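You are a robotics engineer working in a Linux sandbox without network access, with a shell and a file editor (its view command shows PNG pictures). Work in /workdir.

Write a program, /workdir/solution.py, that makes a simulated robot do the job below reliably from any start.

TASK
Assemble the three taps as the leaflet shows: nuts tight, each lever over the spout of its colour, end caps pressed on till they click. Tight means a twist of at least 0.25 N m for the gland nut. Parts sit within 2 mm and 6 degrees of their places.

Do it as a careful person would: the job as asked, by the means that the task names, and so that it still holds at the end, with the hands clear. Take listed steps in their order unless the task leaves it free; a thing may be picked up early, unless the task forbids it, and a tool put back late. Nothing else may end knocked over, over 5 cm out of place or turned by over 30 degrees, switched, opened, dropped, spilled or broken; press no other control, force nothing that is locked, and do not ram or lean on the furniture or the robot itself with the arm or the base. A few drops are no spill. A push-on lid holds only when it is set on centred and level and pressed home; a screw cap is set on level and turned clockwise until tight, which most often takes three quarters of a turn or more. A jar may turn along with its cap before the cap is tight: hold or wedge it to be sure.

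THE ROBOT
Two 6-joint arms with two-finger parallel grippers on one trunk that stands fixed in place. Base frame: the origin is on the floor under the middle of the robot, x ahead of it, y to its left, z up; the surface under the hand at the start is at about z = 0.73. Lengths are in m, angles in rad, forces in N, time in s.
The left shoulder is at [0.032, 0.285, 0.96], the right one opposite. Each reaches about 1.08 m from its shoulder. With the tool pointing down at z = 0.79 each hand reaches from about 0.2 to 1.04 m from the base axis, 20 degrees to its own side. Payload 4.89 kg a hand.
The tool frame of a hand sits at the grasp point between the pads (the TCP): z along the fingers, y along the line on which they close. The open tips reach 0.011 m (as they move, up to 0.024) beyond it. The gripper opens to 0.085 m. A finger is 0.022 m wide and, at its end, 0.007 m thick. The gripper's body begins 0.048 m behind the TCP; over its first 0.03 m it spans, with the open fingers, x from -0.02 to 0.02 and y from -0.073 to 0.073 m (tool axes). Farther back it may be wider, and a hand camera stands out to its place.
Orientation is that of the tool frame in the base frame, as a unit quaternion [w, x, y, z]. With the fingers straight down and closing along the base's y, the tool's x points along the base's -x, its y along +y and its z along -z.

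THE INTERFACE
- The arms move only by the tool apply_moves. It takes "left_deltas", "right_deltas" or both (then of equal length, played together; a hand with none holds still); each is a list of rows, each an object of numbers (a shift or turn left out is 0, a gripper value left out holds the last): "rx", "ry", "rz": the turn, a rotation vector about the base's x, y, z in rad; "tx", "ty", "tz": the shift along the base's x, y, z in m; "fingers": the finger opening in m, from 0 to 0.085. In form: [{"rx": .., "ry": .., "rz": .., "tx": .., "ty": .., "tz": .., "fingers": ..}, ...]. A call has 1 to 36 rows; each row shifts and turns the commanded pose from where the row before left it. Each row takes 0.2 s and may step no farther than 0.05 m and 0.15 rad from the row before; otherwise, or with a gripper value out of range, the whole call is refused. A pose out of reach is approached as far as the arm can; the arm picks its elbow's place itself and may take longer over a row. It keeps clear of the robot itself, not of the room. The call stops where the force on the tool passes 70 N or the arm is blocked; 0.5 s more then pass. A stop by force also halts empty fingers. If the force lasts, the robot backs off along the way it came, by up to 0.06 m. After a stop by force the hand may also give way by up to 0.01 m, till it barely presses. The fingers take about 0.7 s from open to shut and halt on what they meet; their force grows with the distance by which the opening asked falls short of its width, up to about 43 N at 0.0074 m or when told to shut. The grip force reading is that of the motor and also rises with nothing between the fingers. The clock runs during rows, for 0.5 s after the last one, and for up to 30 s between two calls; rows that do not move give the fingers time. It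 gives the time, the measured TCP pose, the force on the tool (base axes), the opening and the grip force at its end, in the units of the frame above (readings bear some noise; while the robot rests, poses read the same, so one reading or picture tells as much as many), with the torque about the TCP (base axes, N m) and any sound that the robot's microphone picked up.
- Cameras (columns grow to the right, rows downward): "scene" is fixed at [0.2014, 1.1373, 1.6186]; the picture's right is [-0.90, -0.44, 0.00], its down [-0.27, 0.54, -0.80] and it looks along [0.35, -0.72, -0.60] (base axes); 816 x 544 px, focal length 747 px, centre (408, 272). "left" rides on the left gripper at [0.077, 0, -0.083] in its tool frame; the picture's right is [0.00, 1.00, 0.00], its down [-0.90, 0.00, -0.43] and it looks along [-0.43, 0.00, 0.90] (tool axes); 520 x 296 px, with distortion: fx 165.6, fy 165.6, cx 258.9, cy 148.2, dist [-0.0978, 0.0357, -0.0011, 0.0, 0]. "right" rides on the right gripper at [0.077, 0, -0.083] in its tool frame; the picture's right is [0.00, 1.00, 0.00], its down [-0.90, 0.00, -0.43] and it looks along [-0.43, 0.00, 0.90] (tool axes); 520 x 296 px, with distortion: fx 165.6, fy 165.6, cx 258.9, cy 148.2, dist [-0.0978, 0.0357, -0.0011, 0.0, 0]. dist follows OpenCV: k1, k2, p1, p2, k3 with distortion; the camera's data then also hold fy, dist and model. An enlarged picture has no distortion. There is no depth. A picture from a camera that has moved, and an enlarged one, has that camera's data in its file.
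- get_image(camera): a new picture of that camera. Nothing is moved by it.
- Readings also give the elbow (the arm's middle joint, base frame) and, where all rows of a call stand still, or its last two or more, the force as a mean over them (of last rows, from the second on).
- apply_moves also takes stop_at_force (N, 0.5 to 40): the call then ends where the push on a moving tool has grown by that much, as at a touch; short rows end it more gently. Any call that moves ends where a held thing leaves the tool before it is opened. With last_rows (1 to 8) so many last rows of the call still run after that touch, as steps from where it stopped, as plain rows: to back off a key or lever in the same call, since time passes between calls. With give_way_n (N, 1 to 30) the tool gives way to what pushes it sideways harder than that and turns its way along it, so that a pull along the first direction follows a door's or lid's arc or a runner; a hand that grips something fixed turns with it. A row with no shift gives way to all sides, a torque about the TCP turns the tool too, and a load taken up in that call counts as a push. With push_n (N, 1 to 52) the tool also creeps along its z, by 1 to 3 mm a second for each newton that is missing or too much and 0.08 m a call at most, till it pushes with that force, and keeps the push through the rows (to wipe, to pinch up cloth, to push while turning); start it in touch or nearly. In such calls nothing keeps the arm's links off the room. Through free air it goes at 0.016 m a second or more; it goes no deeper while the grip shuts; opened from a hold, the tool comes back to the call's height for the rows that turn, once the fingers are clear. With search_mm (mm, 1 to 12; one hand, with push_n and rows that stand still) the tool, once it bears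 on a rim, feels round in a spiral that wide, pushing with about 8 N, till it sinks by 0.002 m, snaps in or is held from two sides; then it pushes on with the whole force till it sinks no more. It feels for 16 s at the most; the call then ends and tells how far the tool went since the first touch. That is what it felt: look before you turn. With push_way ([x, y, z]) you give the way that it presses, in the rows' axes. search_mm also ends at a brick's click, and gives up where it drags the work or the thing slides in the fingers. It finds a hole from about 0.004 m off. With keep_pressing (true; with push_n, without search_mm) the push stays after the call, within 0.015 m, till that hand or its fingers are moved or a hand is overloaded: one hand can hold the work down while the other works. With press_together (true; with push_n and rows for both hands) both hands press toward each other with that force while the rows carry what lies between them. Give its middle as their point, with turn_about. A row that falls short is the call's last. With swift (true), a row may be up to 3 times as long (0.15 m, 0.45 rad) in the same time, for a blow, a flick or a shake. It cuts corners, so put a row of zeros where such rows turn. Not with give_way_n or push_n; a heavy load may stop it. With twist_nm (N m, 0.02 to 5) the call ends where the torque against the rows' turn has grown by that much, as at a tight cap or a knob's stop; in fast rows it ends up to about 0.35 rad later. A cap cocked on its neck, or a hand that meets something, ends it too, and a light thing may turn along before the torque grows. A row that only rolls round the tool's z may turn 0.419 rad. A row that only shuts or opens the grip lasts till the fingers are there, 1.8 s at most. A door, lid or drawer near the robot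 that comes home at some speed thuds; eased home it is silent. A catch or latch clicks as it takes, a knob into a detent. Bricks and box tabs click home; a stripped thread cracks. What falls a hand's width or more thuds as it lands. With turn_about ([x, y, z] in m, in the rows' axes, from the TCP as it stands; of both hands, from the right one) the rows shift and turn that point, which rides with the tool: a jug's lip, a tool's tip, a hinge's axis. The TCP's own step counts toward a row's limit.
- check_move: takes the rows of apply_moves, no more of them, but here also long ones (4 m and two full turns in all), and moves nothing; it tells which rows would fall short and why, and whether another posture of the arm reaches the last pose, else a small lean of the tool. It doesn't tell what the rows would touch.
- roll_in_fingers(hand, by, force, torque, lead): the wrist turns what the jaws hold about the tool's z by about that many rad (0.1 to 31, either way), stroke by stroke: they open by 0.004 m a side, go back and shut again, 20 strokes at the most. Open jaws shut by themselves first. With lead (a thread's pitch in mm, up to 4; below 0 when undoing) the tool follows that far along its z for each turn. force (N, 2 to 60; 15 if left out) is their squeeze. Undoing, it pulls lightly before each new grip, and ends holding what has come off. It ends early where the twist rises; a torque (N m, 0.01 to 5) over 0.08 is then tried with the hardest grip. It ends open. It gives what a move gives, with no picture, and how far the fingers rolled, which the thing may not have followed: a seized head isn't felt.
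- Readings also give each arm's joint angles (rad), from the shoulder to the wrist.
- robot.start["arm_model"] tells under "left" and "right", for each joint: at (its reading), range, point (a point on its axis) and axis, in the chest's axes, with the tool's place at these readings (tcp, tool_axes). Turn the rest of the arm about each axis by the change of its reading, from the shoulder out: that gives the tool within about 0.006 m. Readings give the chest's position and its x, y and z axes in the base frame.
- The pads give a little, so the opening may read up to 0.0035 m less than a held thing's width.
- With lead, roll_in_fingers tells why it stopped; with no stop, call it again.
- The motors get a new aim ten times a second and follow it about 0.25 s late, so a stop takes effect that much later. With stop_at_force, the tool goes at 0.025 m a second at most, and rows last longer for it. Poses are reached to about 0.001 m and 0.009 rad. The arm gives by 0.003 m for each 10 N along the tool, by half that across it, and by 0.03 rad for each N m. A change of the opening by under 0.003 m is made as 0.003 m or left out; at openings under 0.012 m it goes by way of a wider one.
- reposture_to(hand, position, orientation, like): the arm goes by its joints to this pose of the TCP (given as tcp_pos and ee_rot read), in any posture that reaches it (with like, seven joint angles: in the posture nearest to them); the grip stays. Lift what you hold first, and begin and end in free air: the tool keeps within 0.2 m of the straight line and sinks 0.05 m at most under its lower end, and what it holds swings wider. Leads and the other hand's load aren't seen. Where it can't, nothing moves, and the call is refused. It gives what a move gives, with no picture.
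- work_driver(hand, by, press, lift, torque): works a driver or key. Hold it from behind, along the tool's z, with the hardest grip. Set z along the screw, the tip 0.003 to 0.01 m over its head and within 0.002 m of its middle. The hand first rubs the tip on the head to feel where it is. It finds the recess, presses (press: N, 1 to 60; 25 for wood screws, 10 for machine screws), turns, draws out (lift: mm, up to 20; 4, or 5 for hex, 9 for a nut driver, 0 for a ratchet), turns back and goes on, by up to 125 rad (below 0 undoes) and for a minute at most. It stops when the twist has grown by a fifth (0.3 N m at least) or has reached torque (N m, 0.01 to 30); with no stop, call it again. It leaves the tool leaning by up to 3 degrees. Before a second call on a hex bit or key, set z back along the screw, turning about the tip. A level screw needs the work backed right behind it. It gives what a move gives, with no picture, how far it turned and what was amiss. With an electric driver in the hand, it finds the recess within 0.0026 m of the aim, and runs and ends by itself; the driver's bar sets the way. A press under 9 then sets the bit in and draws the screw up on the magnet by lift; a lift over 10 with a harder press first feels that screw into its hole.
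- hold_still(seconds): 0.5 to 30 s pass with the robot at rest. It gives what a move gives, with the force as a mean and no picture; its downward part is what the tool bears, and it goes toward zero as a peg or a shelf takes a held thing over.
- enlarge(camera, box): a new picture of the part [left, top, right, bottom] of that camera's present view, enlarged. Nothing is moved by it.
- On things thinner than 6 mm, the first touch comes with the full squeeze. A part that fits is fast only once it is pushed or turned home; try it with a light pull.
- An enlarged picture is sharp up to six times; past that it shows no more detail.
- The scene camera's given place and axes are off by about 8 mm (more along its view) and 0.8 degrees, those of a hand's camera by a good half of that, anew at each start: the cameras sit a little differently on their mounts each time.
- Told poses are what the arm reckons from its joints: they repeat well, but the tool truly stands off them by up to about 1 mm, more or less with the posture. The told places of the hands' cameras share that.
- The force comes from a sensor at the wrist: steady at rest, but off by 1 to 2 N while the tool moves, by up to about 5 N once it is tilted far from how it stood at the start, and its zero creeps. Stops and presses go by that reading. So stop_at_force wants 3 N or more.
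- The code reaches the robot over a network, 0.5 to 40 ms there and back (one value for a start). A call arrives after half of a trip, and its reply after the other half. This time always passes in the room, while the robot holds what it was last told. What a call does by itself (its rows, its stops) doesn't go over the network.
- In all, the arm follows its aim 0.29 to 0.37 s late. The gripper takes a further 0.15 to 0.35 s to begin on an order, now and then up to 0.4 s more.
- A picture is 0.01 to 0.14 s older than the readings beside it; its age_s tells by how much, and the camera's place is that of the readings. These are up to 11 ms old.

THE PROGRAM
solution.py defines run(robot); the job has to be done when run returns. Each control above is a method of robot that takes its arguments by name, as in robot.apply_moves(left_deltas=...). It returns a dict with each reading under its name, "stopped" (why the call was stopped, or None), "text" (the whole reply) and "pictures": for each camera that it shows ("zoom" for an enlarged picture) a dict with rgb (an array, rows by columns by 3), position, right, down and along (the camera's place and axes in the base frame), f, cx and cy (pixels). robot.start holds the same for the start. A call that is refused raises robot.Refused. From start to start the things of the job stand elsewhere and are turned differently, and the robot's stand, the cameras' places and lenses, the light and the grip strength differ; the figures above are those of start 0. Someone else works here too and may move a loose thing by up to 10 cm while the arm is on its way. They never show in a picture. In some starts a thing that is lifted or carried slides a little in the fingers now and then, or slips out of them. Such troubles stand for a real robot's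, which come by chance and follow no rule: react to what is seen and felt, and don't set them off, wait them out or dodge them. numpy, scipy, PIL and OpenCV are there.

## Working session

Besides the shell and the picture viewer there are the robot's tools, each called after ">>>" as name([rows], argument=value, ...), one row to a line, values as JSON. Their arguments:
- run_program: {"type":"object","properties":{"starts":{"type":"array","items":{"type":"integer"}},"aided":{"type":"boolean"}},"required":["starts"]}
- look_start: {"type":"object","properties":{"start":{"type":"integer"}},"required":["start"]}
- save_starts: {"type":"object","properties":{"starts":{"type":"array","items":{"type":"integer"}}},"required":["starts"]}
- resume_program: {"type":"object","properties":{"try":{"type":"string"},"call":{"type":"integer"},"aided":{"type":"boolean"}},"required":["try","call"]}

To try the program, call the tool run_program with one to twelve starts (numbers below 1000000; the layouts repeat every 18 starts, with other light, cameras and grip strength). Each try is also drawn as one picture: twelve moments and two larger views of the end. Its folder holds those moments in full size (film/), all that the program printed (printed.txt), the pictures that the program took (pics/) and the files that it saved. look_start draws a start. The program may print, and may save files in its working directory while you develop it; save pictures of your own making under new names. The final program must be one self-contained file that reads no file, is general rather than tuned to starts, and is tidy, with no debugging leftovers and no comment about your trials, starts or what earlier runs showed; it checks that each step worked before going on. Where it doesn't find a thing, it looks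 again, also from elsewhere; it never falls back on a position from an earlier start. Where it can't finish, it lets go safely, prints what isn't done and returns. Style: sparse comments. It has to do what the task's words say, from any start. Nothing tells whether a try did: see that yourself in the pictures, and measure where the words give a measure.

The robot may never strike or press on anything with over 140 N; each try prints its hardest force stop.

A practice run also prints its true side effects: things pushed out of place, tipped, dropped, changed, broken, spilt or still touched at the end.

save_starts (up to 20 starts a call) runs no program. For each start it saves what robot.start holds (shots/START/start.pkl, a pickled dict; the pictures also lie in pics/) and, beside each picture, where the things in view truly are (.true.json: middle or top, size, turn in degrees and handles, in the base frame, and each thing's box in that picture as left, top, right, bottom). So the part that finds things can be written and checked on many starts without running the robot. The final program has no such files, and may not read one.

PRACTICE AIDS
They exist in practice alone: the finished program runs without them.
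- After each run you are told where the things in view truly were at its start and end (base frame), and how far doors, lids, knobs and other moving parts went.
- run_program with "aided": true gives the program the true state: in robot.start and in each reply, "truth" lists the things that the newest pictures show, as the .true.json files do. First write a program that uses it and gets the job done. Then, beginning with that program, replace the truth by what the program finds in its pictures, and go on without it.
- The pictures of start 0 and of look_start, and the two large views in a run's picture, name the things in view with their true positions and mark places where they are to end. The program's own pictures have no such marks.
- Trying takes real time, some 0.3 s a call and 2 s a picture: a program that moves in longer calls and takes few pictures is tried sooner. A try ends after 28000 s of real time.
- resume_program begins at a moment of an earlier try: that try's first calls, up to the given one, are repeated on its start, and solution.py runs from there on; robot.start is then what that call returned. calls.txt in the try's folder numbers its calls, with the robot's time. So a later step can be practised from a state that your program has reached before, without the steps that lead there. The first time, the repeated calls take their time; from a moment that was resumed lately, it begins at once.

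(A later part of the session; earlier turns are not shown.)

View /tmp/m0.png

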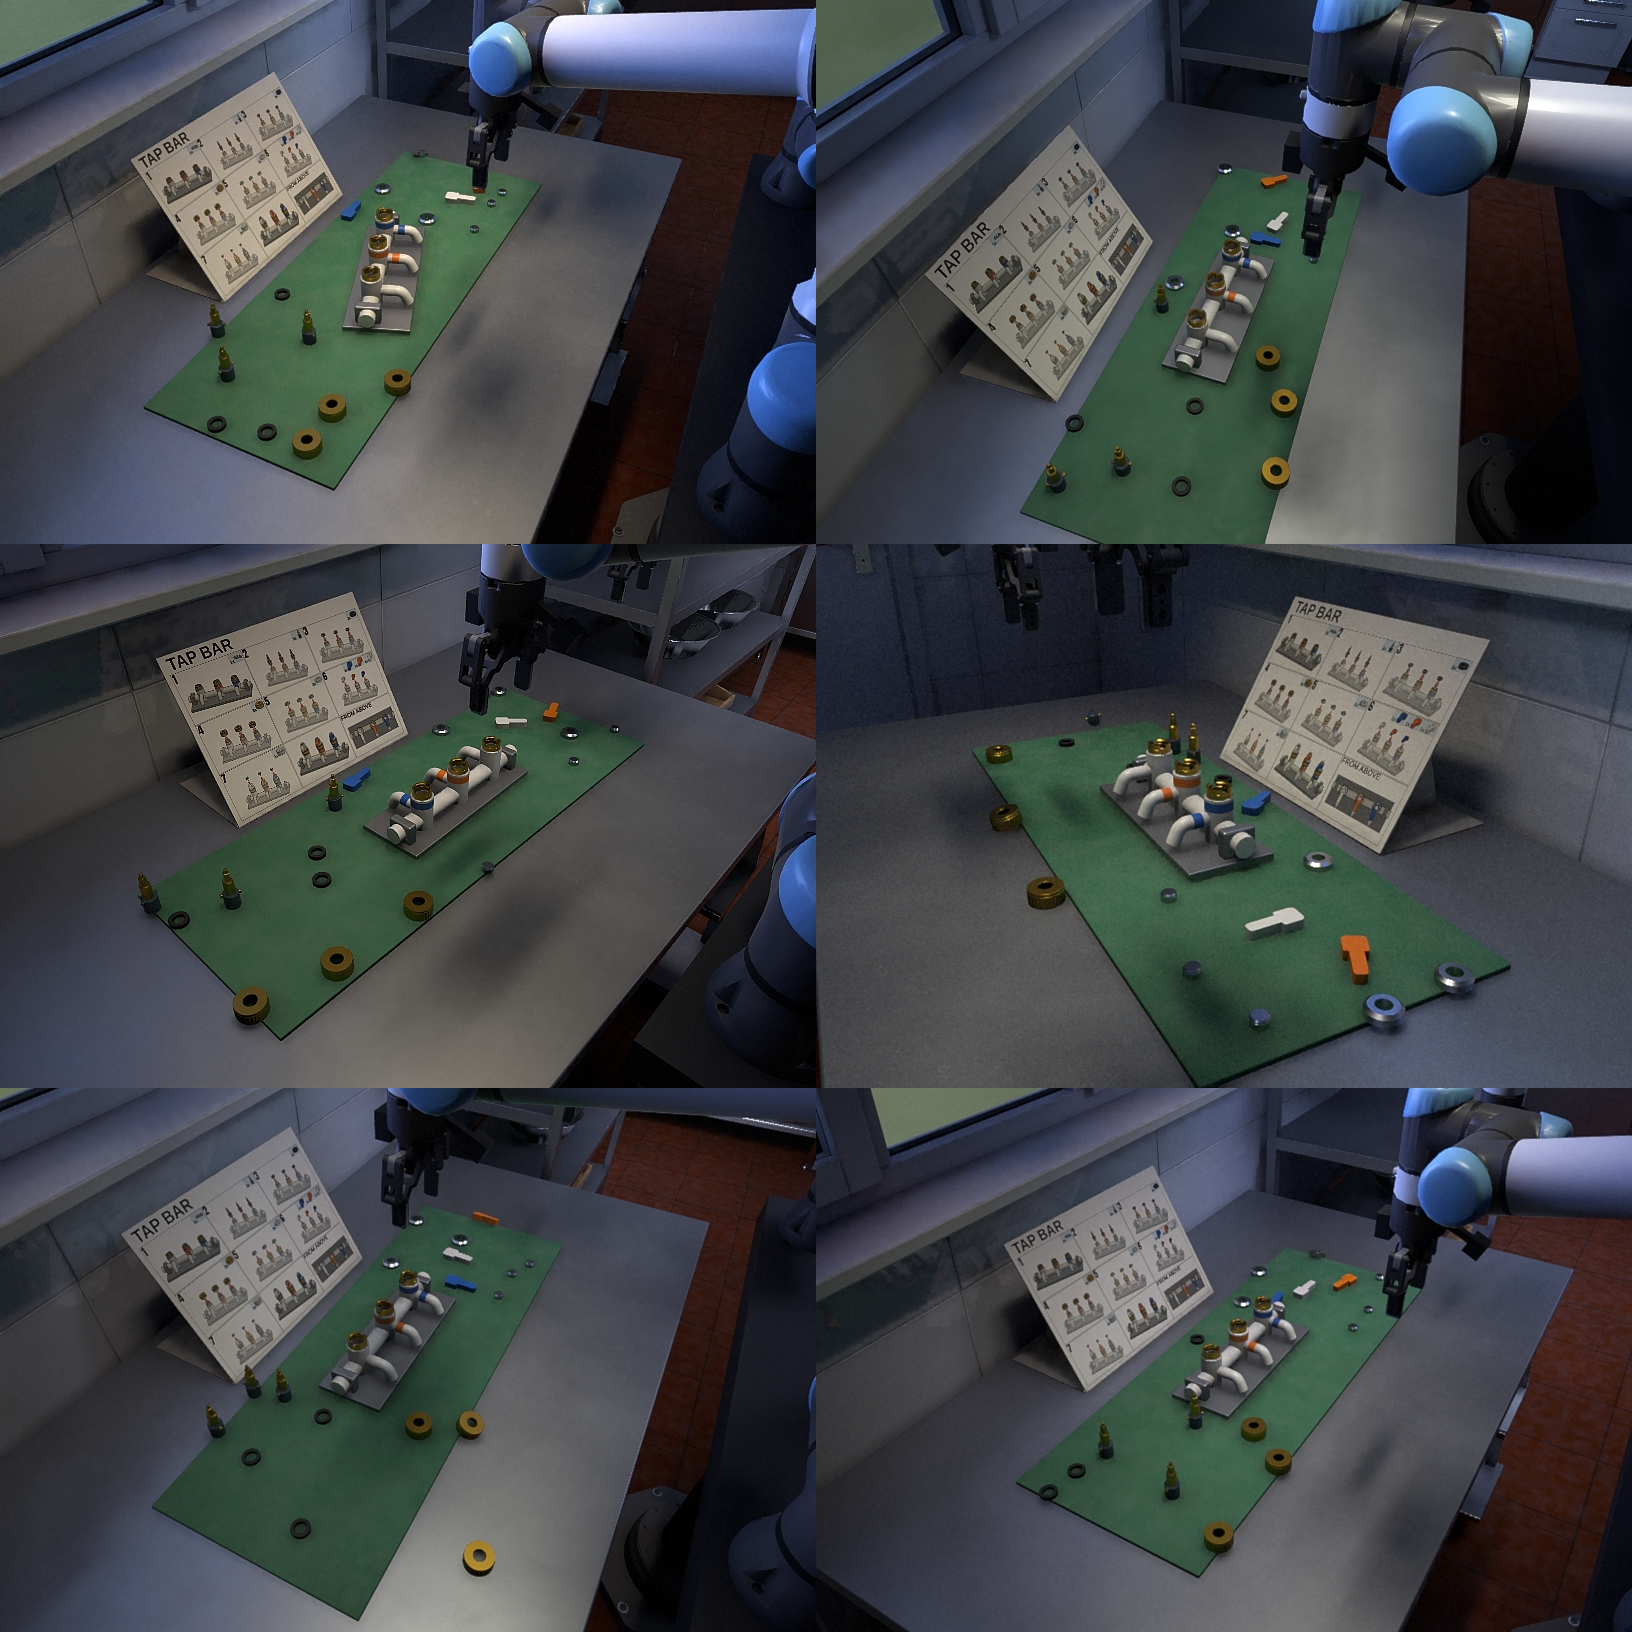

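View /tmp/m1.png

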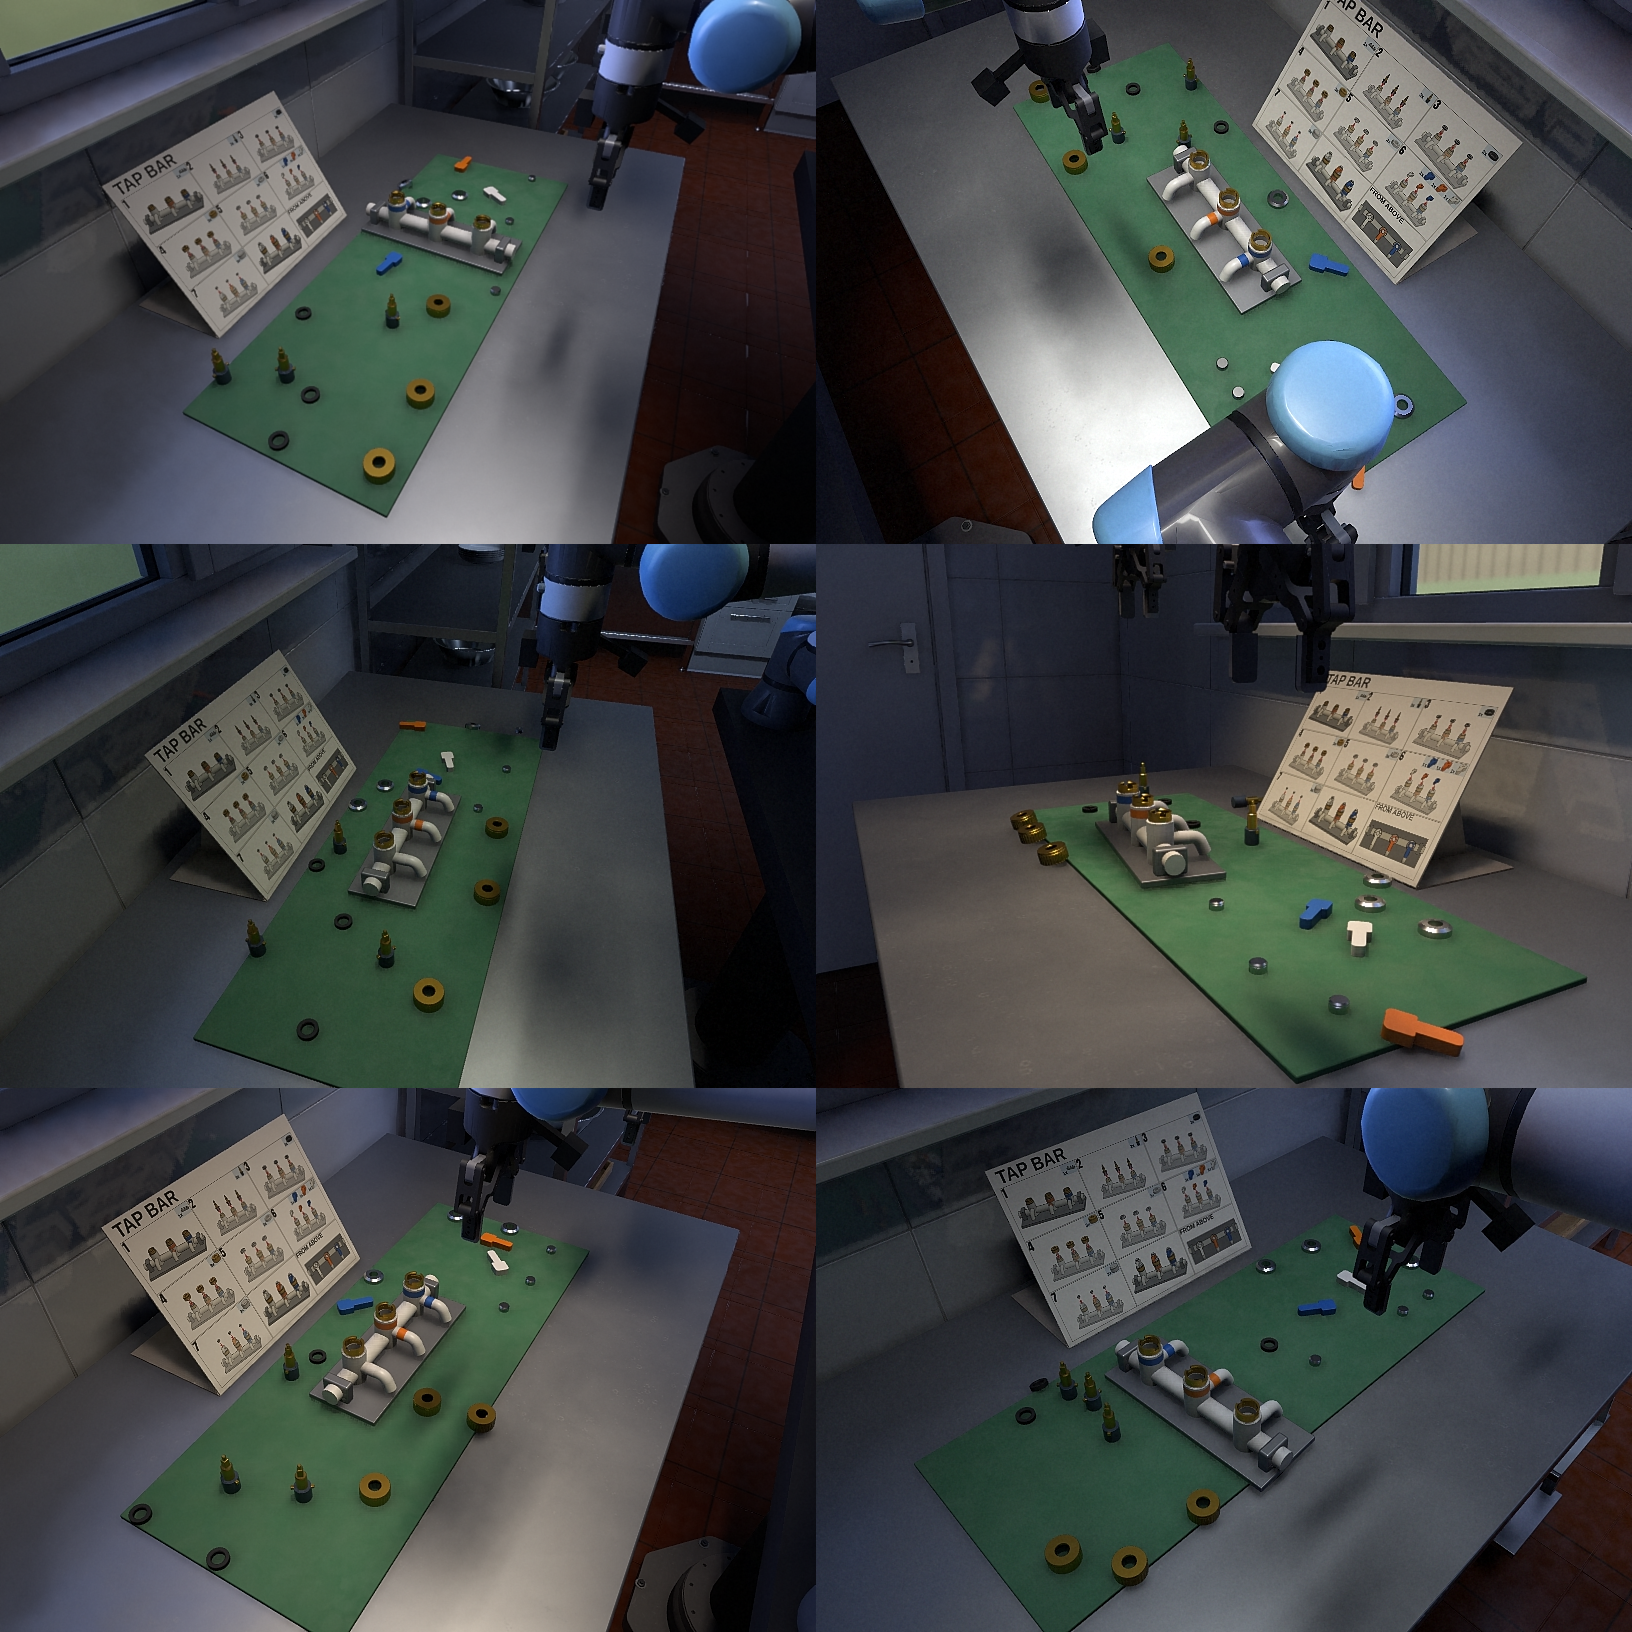

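View /tmp/m2.png

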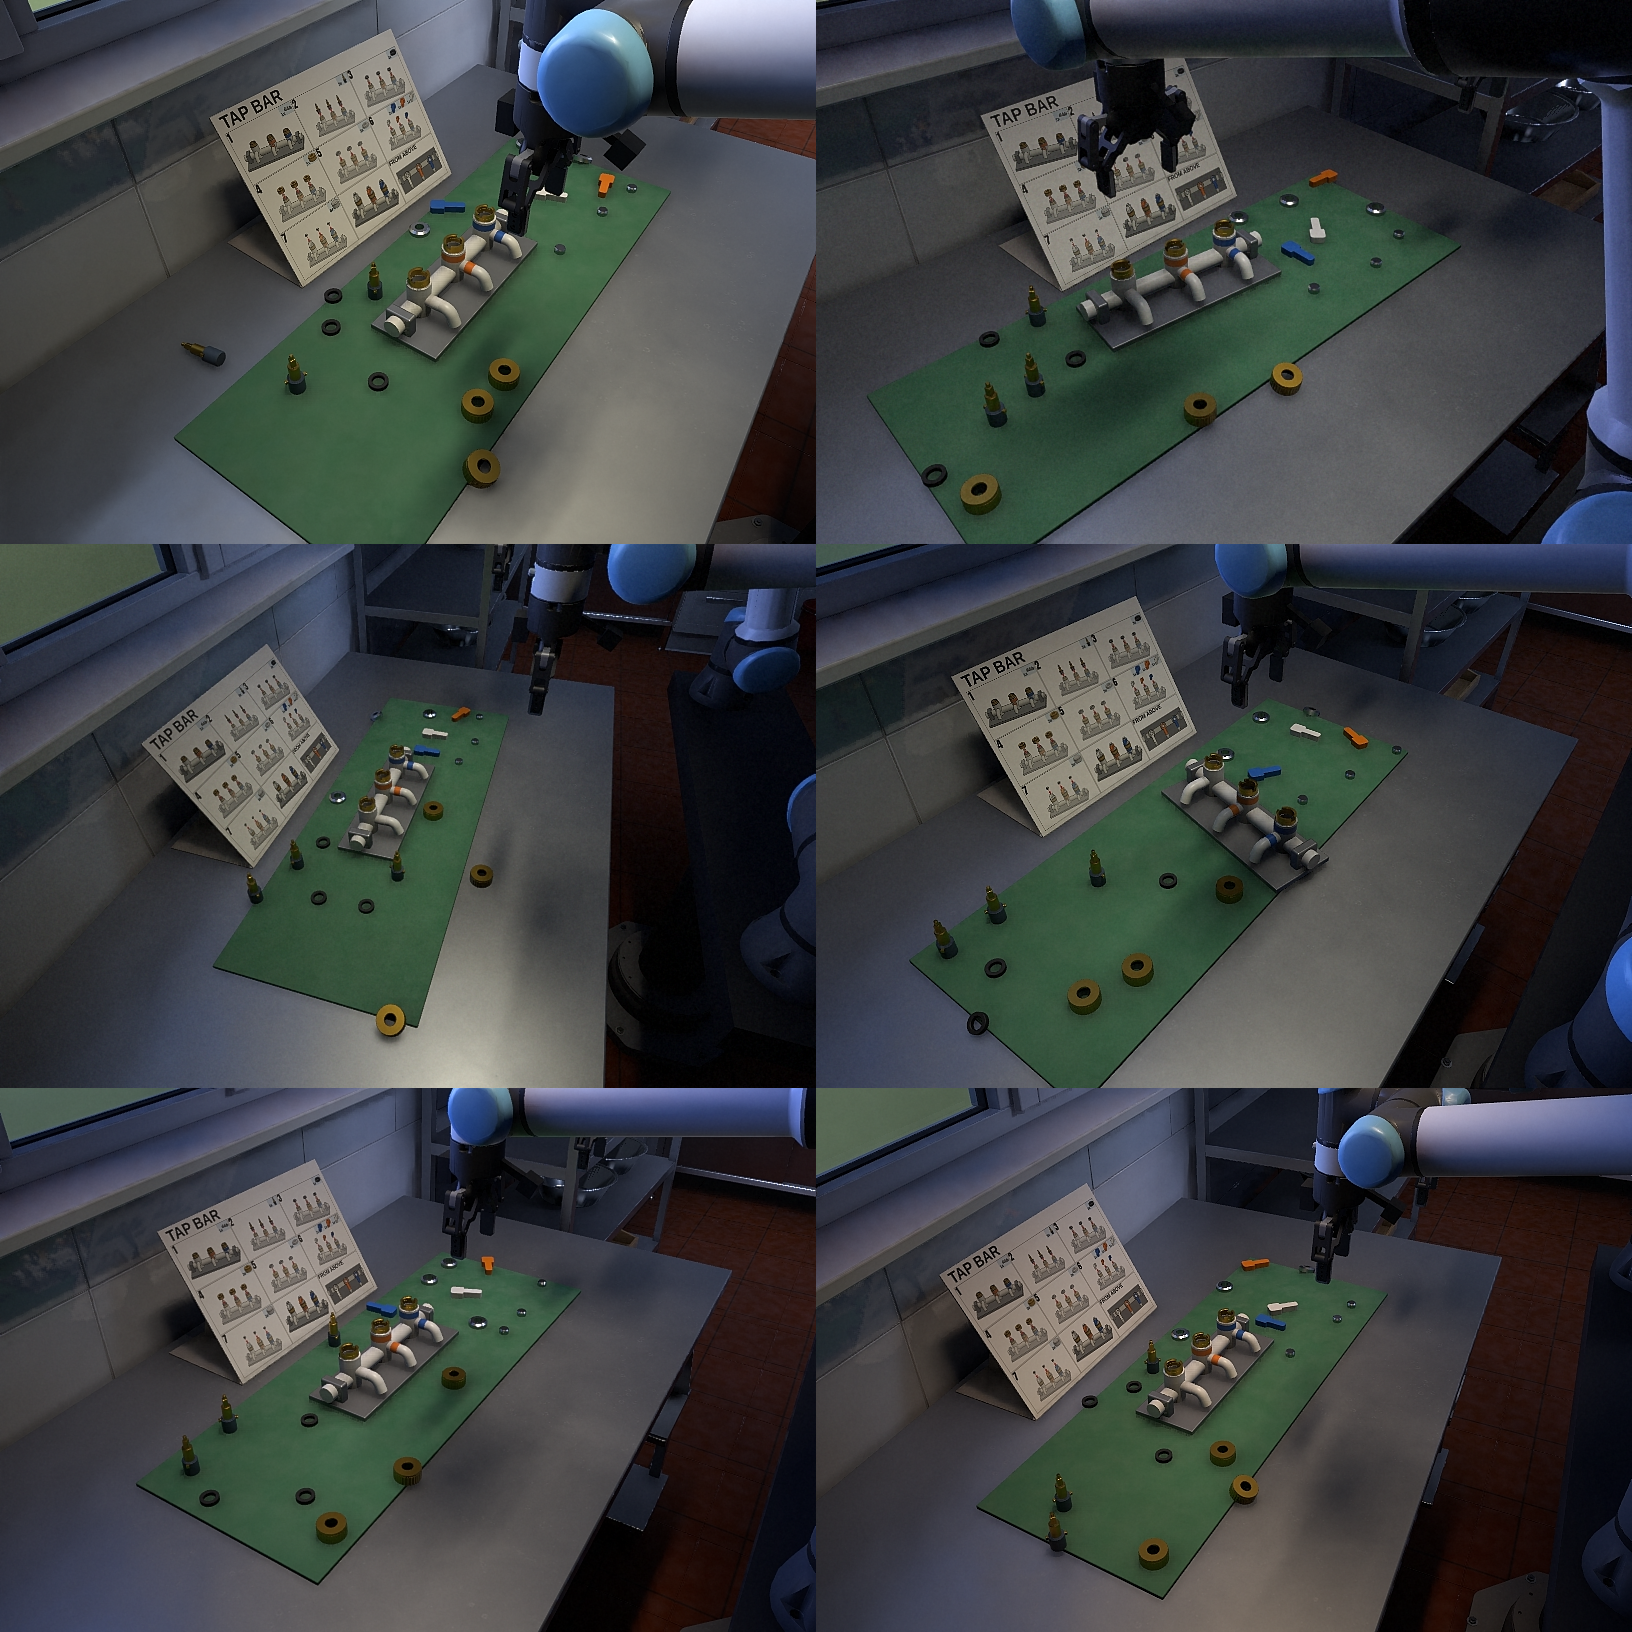

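```bash
cd /workdir; mkdir -p dev; cat > dev/base.py <<'EOF'
import time
import numpy as np, cv2
from scipy.spatial.transform import Rotation as Rot

DOWN = np.diag([-1.0, 1.0, -1.0])
def rz(a): return Rot.from_rotvec([0,0,a]).as_matrix()
def ry(a): return Rot.from_rotvec([0,a,0]).as_matrix()
def rx(a): return Rot.from_rotvec([a,0,0]).as_matrix()
def qmat(q): return Rot.from_quat([q[1],q[2],q[3],q[0]]).as_matrix()
def look_rot(along, yaw=0.0):
    pass
class Bot:
    def __init__(s, robot):
        s.r = robot; s.st = dict(robot.start)
    def upd(s, o):
        s.st.update(o); return o
    def pose(s,h): return np.array(s.st[h+'_tcp_pos']), qmat(s.st[h+'_ee_rot'])
    def rows(s,h,p,R,step=0.045,ast=0.14,fingers=None):
        p0,R0=s.pose(h); d=np.array(p)-p0; w=Rot.from_matrix(R@R0.T).as_rotvec()
        n=int(max(1,np.ceil(np.linalg.norm(d)/step),np.ceil(np.linalg.norm(w)/ast)))
        r=dict(zip(('tx','ty','tz','rx','ry','rz'),map(float,np.r_[d,w]/n)))
        if fingers is not None: r['fingers']=fingers
        return [dict(r) for _ in range(n)]
    def go(s,h,p,R=None,step=0.045,fingers=None,**k):
        if R is None: R=s.pose(h)[1]
        rows=s.rows(h,p,R,step,fingers=fingers)
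        while rows:
            o=s.upd(s.r.apply_moves(**{h+'_deltas':rows[:36]},**k)); rows=rows[36:]
            if o['stopped']: print('stopped',o['stopped']); break
        return o
    def mv(s,h,rows,**k):
        return s.upd(s.r.apply_moves(**{h+'_deltas':rows},**k))
def proj(c,P):
    d=np.atleast_2d(P)-c['position']; z=d@c['along']; x=d@c['right']/z; y=d@c['down']/z
    if c.get('dist') is not None:
        k1,k2,p1,p2,k3=c['dist']; r2=x*x+y*y; g=1+k1*r2+k2*r2*r2+k3*r2**3
        x,y=x*g+2*p1*x*y+p2*(r2+2*x*x), y*g+p1*(r2+2*y*y)+2*p2*x*y
    return np.c_[c['cx']+c['f']*x, c['cy']+c.get('fy',c['f'])*y]
EOF
cat dev/base.py > solution.py; cat >> solution.py <<'EOF'
def run(robot):
    b=Bot(robot)
    t=time.time()
    o=robot.enlarge(camera='scene',box=[150,40,420,290]); print(o['text']); print({k:(v.shape if k=='rgb' else v) for k,v in o['pictures']['zoom'].items()}, time.time()-t)
    for bx in ([160,90,260,190],[230,70,330,170],[300,50,400,150],[180,150,280,250],[250,130,350,230],[320,100,420,200],[200,190,300,290],[280,165,380,265],[330,150,420,240]):
        robot.enlarge(camera='scene',box=bx)
    o=robot.enlarge(camera='scene',box=[360,170,540,320])
    t=time.time()
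    o=b.go('left',[0.72,0.30,1.02],ry(-0.5)@DOWN); print(o['text'],time.time()-t, o['pictures'].keys())
    o=robot.get_image(camera='left'); print(o['text'])
    o=robot.enlarge(camera='left',box=[160,50,360,200]); print(o['text']); print({k:(v.shape if k=='rgb' else v) for k,v in o['pictures']['zoom'].items()})
EOF
```

```text
(no output)
```

>>> run_program(starts=[2], aided=true)

```text
start 2: the program ran to its end; ended at 3 s after 14 calls; force stops 0; side effects: none; picture: runs/002_start2/film.png
truly, at the start (base frame, m): tap bar middle [0.64, 0.301, 0.782], turned 92.0 degrees; tap cartridge middle [0.773, 0.455, 0.774], turned 67.0 degrees; sealing ring middle [0.702, 0.556, 0.742], turned 28.0 degrees; chrome collar middle [0.81, 0.131, 0.743], turned 177.0 degrees; white lever middle [0.718, 0.013, 0.745], turned -46.0 degrees; tap cartridge middle [0.785, 0.798, 0.774], turned -66.0 degrees; sealing ring middle [0.734, 0.785, 0.742], turned 151.0 degrees; chrome collar middle [0.828, -0.089, 0.743], turned -21.0 degrees; orange lever middle [0.682, -0.086, 0.745], turned 21.0 degrees; tap cartridge middle [0.707, 0.712, 0.774], turned -113.0 degrees; sealing ring middle [0.649, 0.591, 0.742], turned 59.0 degrees; chrome collar middle [0.608, -0.041, 0.743], turned -88.0 degrees; blue lever middle [0.803, 0.373, 0.745], turned 11.0 degrees; gland nut middle [0.537, 0.799, 0.748], turned -123.0 degrees; end cap middle [0.481, 0.396, 0.743], turned -136.0 degrees; gland nut middle [0.501, 0.533, 0.748], turned 122.0 degrees
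truly, at the end (base frame, m): tap bar middle [0.64, 0.301, 0.782], turned 92.0 degrees; tap cartridge middle [0.773, 0.455, 0.774], turned 67.0 degrees; sealing ring middle [0.702, 0.556, 0.742], turned 28.0 degrees; chrome collar middle [0.81, 0.131, 0.743], turned 177.0 degrees; white lever middle [0.718, 0.013, 0.745], turned -46.0 degrees; tap cartridge middle [0.785, 0.798, 0.774], turned -66.0 degrees; sealing ring middle [0.734, 0.785, 0.742], turned 151.0 degrees; chrome collar middle [0.828, -0.089, 0.743], turned -21.0 degrees; orange lever middle [0.682, -0.086, 0.745], turned 21.0 degrees; tap cartridge middle [0.707, 0.712, 0.774], turned -113.0 degrees; sealing ring middle [0.649, 0.591, 0.742], turned 59.0 degrees; chrome collar middle [0.608, -0.041, 0.743], turned -88.0 degrees; blue lever middle [0.803, 0.373, 0.745], turned 11.0 degrees; gland nut middle [0.537, 0.799, 0.748], turned -123.0 degrees; end cap middle [0.481, 0.396, 0.743], turned -136.0 degrees; gland nut middle [0.501, 0.533, 0.748], turned 122.0 degrees
2.18 times; it has an f, cx and cy of its own
{'position': array([0.073 , 1.0084, 1.4208]), 'right': array([-0.732 , -0.6813,  0.    ]), 'down': array([-0.4196,  0.4509, -0.7878]), 'along': array([ 0.5367, -0.5767, -0.6159]), 'f': 1371.4, 'cx': 675.6, 'cy': 504.8, 'age_s': 0.111, 'rgb': (544, 816, 3)} 0.9347677230834961
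clock: 2.6
left_tcp_pos: [0.72, 0.3003, 1.0201]
left_ee_rot: [0.243, 0.001, 0.97, 0.0]
left_wrist_force: [0.0, -0.3, -0.2]
left_moment: [0.02, -0.03, 0.07]
left_opening: 0.0853
left_gripper_force: 0.0
left_joint angles: [-0.026, 0.257, 0.0, 1.803, 2.553, 1.557, -0.026]
left_elbow: [0.1679, 0.4162, 1.371]
right_tcp_pos: [0.5563, -0.0668, 1.0437]
right_ee_rot: [0.0, 0.0, 1.0, 0.001]
right_wrist_force: [0.1, 0.2, 0.3]
right_moment: [-0.04, 0.0, 0.0]
right_opening: 0.0853
right_gripper_force: 0.2
right_joint angles: [0.396, 0.265, 0.0, 1.524, 1.789, 1.569, 0.396]
right_elbow: [0.1599, -0.3708, 1.37]
left joints allow a turn about the tool's z of: [2.967, -2.967]
chest position: [-0.0, -0.0, 0.9599]
chest axes: [[1.0, -0.0001, 0.0], [0.0001, 1.0, 0.0001], [0.0, -0.0001, 1.0]] 1.044973611831665 dict_keys([])
taken
1.87 times; it has an f, cx and cy of its own
{'position': array([0.614 , 0.3007, 1.0566]), 'right': array([3.8e-03, 1.0e+00, 2.0e-04]), 'down': array([ 0.5909, -0.0024,  0.8067]), 'along': array([ 0.8067, -0.0029, -0.5909]), 'f': 309.8, 'cx': 257.6, 'cy': 193.9, 'age_s': 0.127, 'rgb': (295, 520, 3)}
```

```bash
cd /workdir; ls runs/002_start2 runs/002_start2/pics; cat runs/002_start2/calls.txt; cat > dev/mont.py <<'EOF'
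import sys
from PIL import Image, ImageDraw
def mont(files, cols, out='/tmp/m.png', scale=1.0, crop=None, label=True):
    ims=[Image.open(f).convert('RGB') for f in files]
    if crop: ims=[i.crop(crop) for i in ims]
    ims=[i.resize((int(i.width*scale),int(i.height*scale)),Image.LANCZOS) for i in ims]
    w=max(i.width for i in ims); h=max(i.height for i in ims)
    W=Image.new('RGB',(w*cols,h*((len(ims)+cols-1)//cols)))
    for k,i in enumerate(ims):
        if label: ImageDraw.Draw(i).text((2,2),files[k].split('/')[-1][:-4],fill=(255,255,0))
        W.paste(i,((k%cols)*w,(k//cols)*h))
    W.save(out)
if __name__=='__main__':
    mont(sys.argv[3:],int(sys.argv[1]),scale=float(sys.argv[2]))
EOF
python3 dev/mont.py 3 0.7 $(ls runs/002_start2/pics/*zoom*.png | sed -n 2,10p)
```

```text
runs/002_start2:
calls.txt
film
film.png
pics
printed.txt
solution.py

runs/002_start2/pics:
000_left.json
000_left.png
000_right.json
000_right.png
000_scene.json
000_scene.png
001_zoom.json
001_zoom.png
002_zoom.json
002_zoom.png
003_zoom.json
003_zoom.png
004_zoom.json
004_zoom.png
005_zoom.json
005_zoom.png
006_zoom.json
006_zoom.png
007_zoom.json
007_zoom.png
008_zoom.json
008_zoom.png
009_zoom.json
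009_zoom.png
010_zoom.json
010_zoom.png
011_zoom.json
011_zoom.png
013_left.json
013_left.png
014_zoom.json
014_zoom.png
1 0.1 s enlarge
2 0.1 s enlarge
3 0.2 s enlarge
4 0.3 s enlarge
5 0.3 s enlarge
6 0.4 s enlarge
7 0.4 s enlarge
8 0.5 s enlarge
9 0.5 s enlarge
10 0.6 s enlarge
11 0.7 s enlarge
12 2.6 s apply_moves
13 2.6 s get_image
14 2.6 s enlarge
```

View /tmp/m.png

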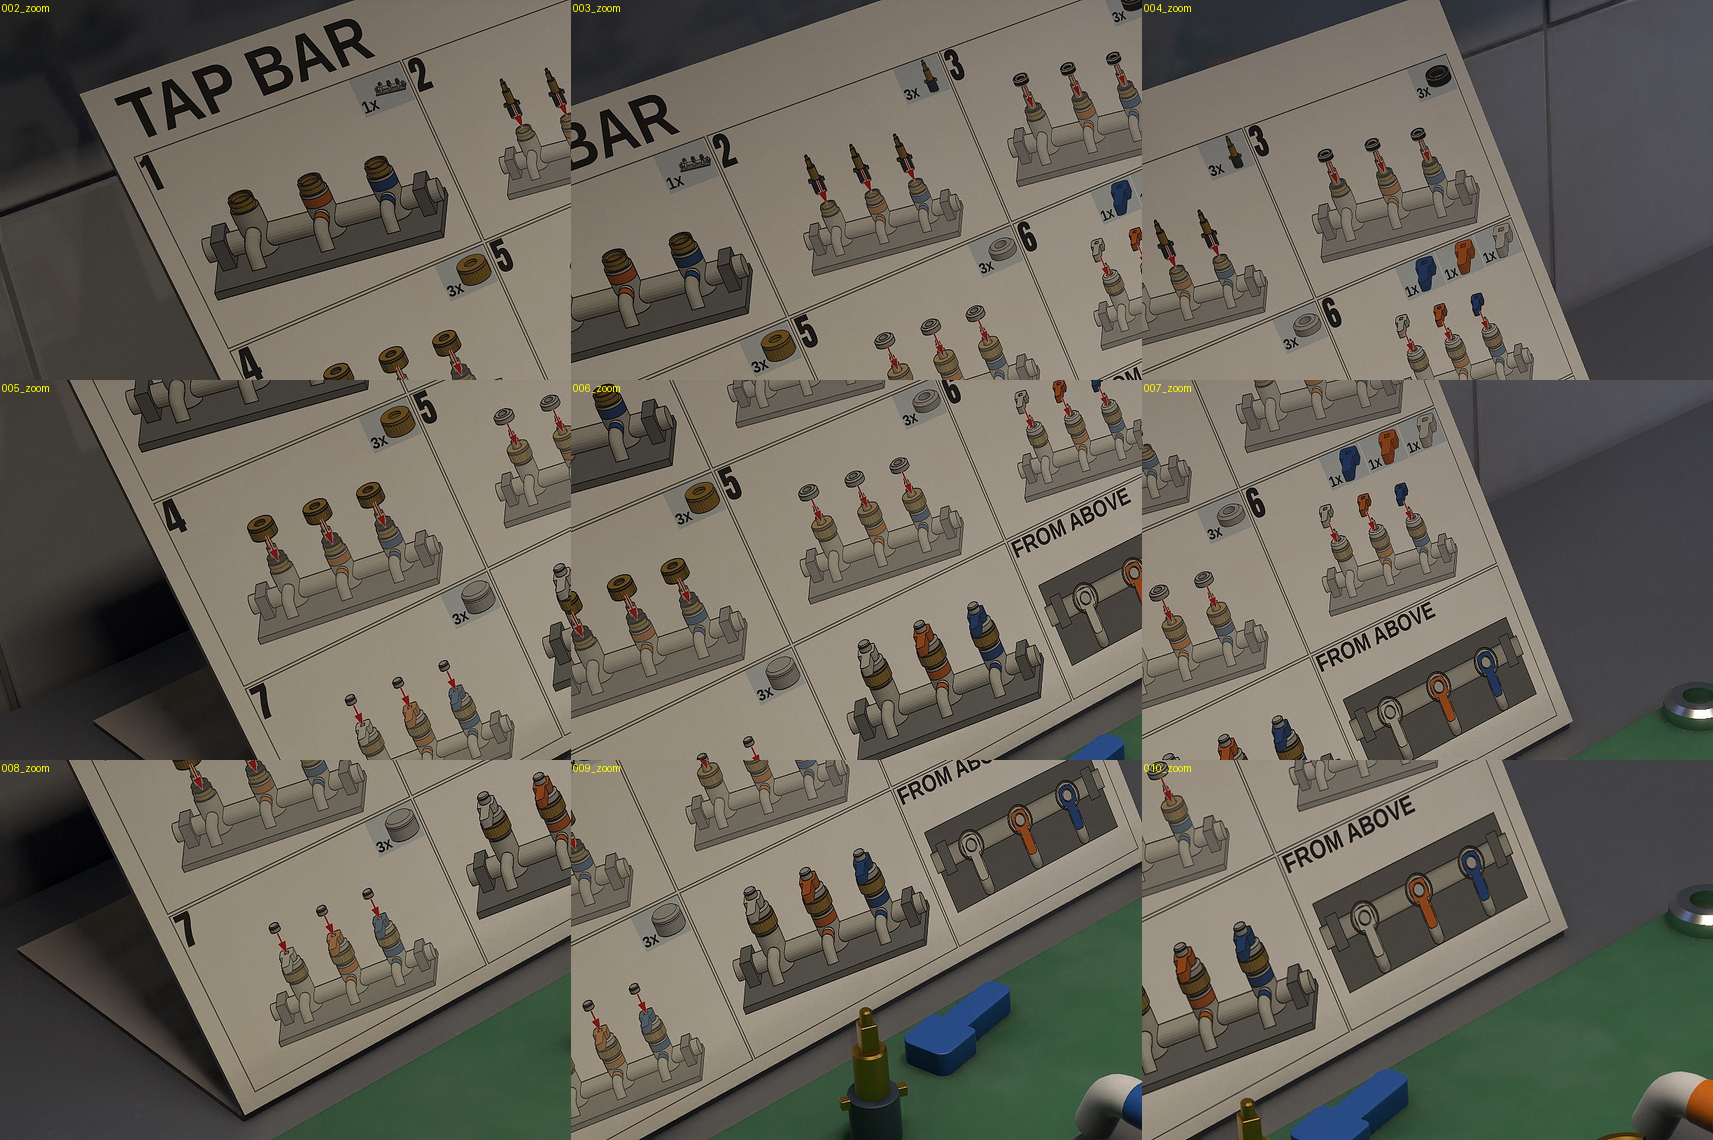

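```bash
cd /workdir; cat >> dev/base.py <<'EOF'
CAM_P=np.array([0.077,0,-0.083]); CAM_A=np.array([-0.431,0,0.9024])
def zoom(b,h,P,half):
    p,R=b.pose(h)
    c=dict(position=p+R@CAM_P,right=R@[0,1,0],down=R@[-0.9024,0,-0.431],along=R@CAM_A,f=165.6,cx=258.9,cy=148.2)
    u,v=proj(c,np.array(P))[0]
    bx=[int(round(x)) for x in (u-half*1.757,v-half,u+half*1.757,v+half)]
    return b.r.enlarge(camera=h,box=bx)['pictures']['zoom']
def view(b,h,P,dist,tilt,yaw=0.0,half=25):
    # camera axis tilted by `tilt` from straight down, looking forward along yaw
    R=rz(yaw)@ry(0.4456-tilt)@DOWN
    cp=np.array(P)-dist*(R@CAM_A); p=cp-R@CAM_P
    b.go(h,p,R)
    return zoom(b,h,P,half)
EOF
cat dev/base.py > solution.py; cat >> solution.py <<'EOF'
def run(robot):
    b=Bot(robot)
    b.go('right',[0.5,-0.4,1.05])
    for P,d in (([0.64,0.301,0.82],0.2),([0.773,0.455,0.78],0.22),([0.702,0.556,0.742],0.18),([0.501,0.533,0.748],0.18),([0.481,0.396,0.743],0.18),([0.803,0.373,0.745],0.2),([0.81,0.131,0.743],0.18)):
        b.go('left',[P[0],P[1],0.95],DOWN)
        view(b,'left',P,d,0.0)
        view(b,'left',P,d+0.05 if P[2]>0.76 else d+0.02,0.8)
        p,R=b.pose('left'); b.go('left',[p[0],p[1],0.95])
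    b.go('left',[0.6,0.3,1.0],DOWN)
    view(b,'left',[0.64,0.301,0.79],0.3,0.0,half=60)
    view(b,'left',[0.64,0.301,0.79],0.25,1.3,half=40)
    view(b,'left',[0.64,0.301,0.79],0.25,1.3,half=70)
    b.go('left',[0.6,0.45,1.0],DOWN)
    view(b,'left',[0.773,0.455,0.775],0.22,1.2,half=32)
EOF
```

```text
(no output)
```

>>> run_program(starts=[2])

```text
start 2: the program ran to its end; ended at 61 s after 53 calls; force stops 0; side effects: none; picture: runs/003_start2/film.png
truly, at the start (base frame, m): tap bar middle [0.64, 0.301, 0.782], turned 92.0 degrees; tap cartridge middle [0.773, 0.455, 0.774], turned 67.0 degrees; sealing ring middle [0.702, 0.556, 0.742], turned 28.0 degrees; chrome collar middle [0.81, 0.131, 0.743], turned 177.0 degrees; white lever middle [0.718, 0.013, 0.745], turned -46.0 degrees; tap cartridge middle [0.785, 0.798, 0.774], turned -66.0 degrees; sealing ring middle [0.734, 0.785, 0.742], turned 151.0 degrees; chrome collar middle [0.828, -0.089, 0.743], turned -21.0 degrees; orange lever middle [0.682, -0.086, 0.745], turned 21.0 degrees; tap cartridge middle [0.707, 0.712, 0.774], turned -113.0 degrees; sealing ring middle [0.649, 0.591, 0.742], turned 59.0 degrees; chrome collar middle [0.608, -0.041, 0.743], turned -88.0 degrees; blue lever middle [0.803, 0.373, 0.745], turned 11.0 degrees; gland nut middle [0.537, 0.799, 0.748], turned -123.0 degrees; end cap middle [0.481, 0.396, 0.743], turned -136.0 degrees; gland nut middle [0.501, 0.533, 0.748], turned 122.0 degrees
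truly, at the end (base frame, m): tap bar middle [0.64, 0.301, 0.782], turned 92.0 degrees; tap cartridge middle [0.773, 0.455, 0.774], turned 67.0 degrees; sealing ring middle [0.702, 0.556, 0.742], turned 28.0 degrees; chrome collar middle [0.81, 0.131, 0.743], turned 177.0 degrees; white lever middle [0.718, 0.013, 0.745], turned -46.0 degrees; tap cartridge middle [0.785, 0.798, 0.774], turned -66.0 degrees; sealing ring middle [0.734, 0.785, 0.742], turned 151.0 degrees; chrome collar middle [0.828, -0.089, 0.743], turned -21.0 degrees; orange lever middle [0.682, -0.086, 0.745], turned 21.0 degrees; tap cartridge middle [0.707, 0.712, 0.774], turned -113.0 degrees; sealing ring middle [0.649, 0.591, 0.742], turned 59.0 degrees; chrome collar middle [0.608, -0.041, 0.743], turned -88.0 degrees; blue lever middle [0.803, 0.373, 0.745], turned 11.0 degrees; gland nut middle [0.537, 0.799, 0.748], turned -123.0 degrees; end cap middle [0.481, 0.396, 0.743], turned -136.0 degrees; gland nut middle [0.501, 0.533, 0.748], turned 122.0 degrees
```

```bash
cd /workdir; python3 dev/mont.py 3 1.0 $(ls runs/003_start2/pics/*zoom*.png)
```

```text
(no output)
```

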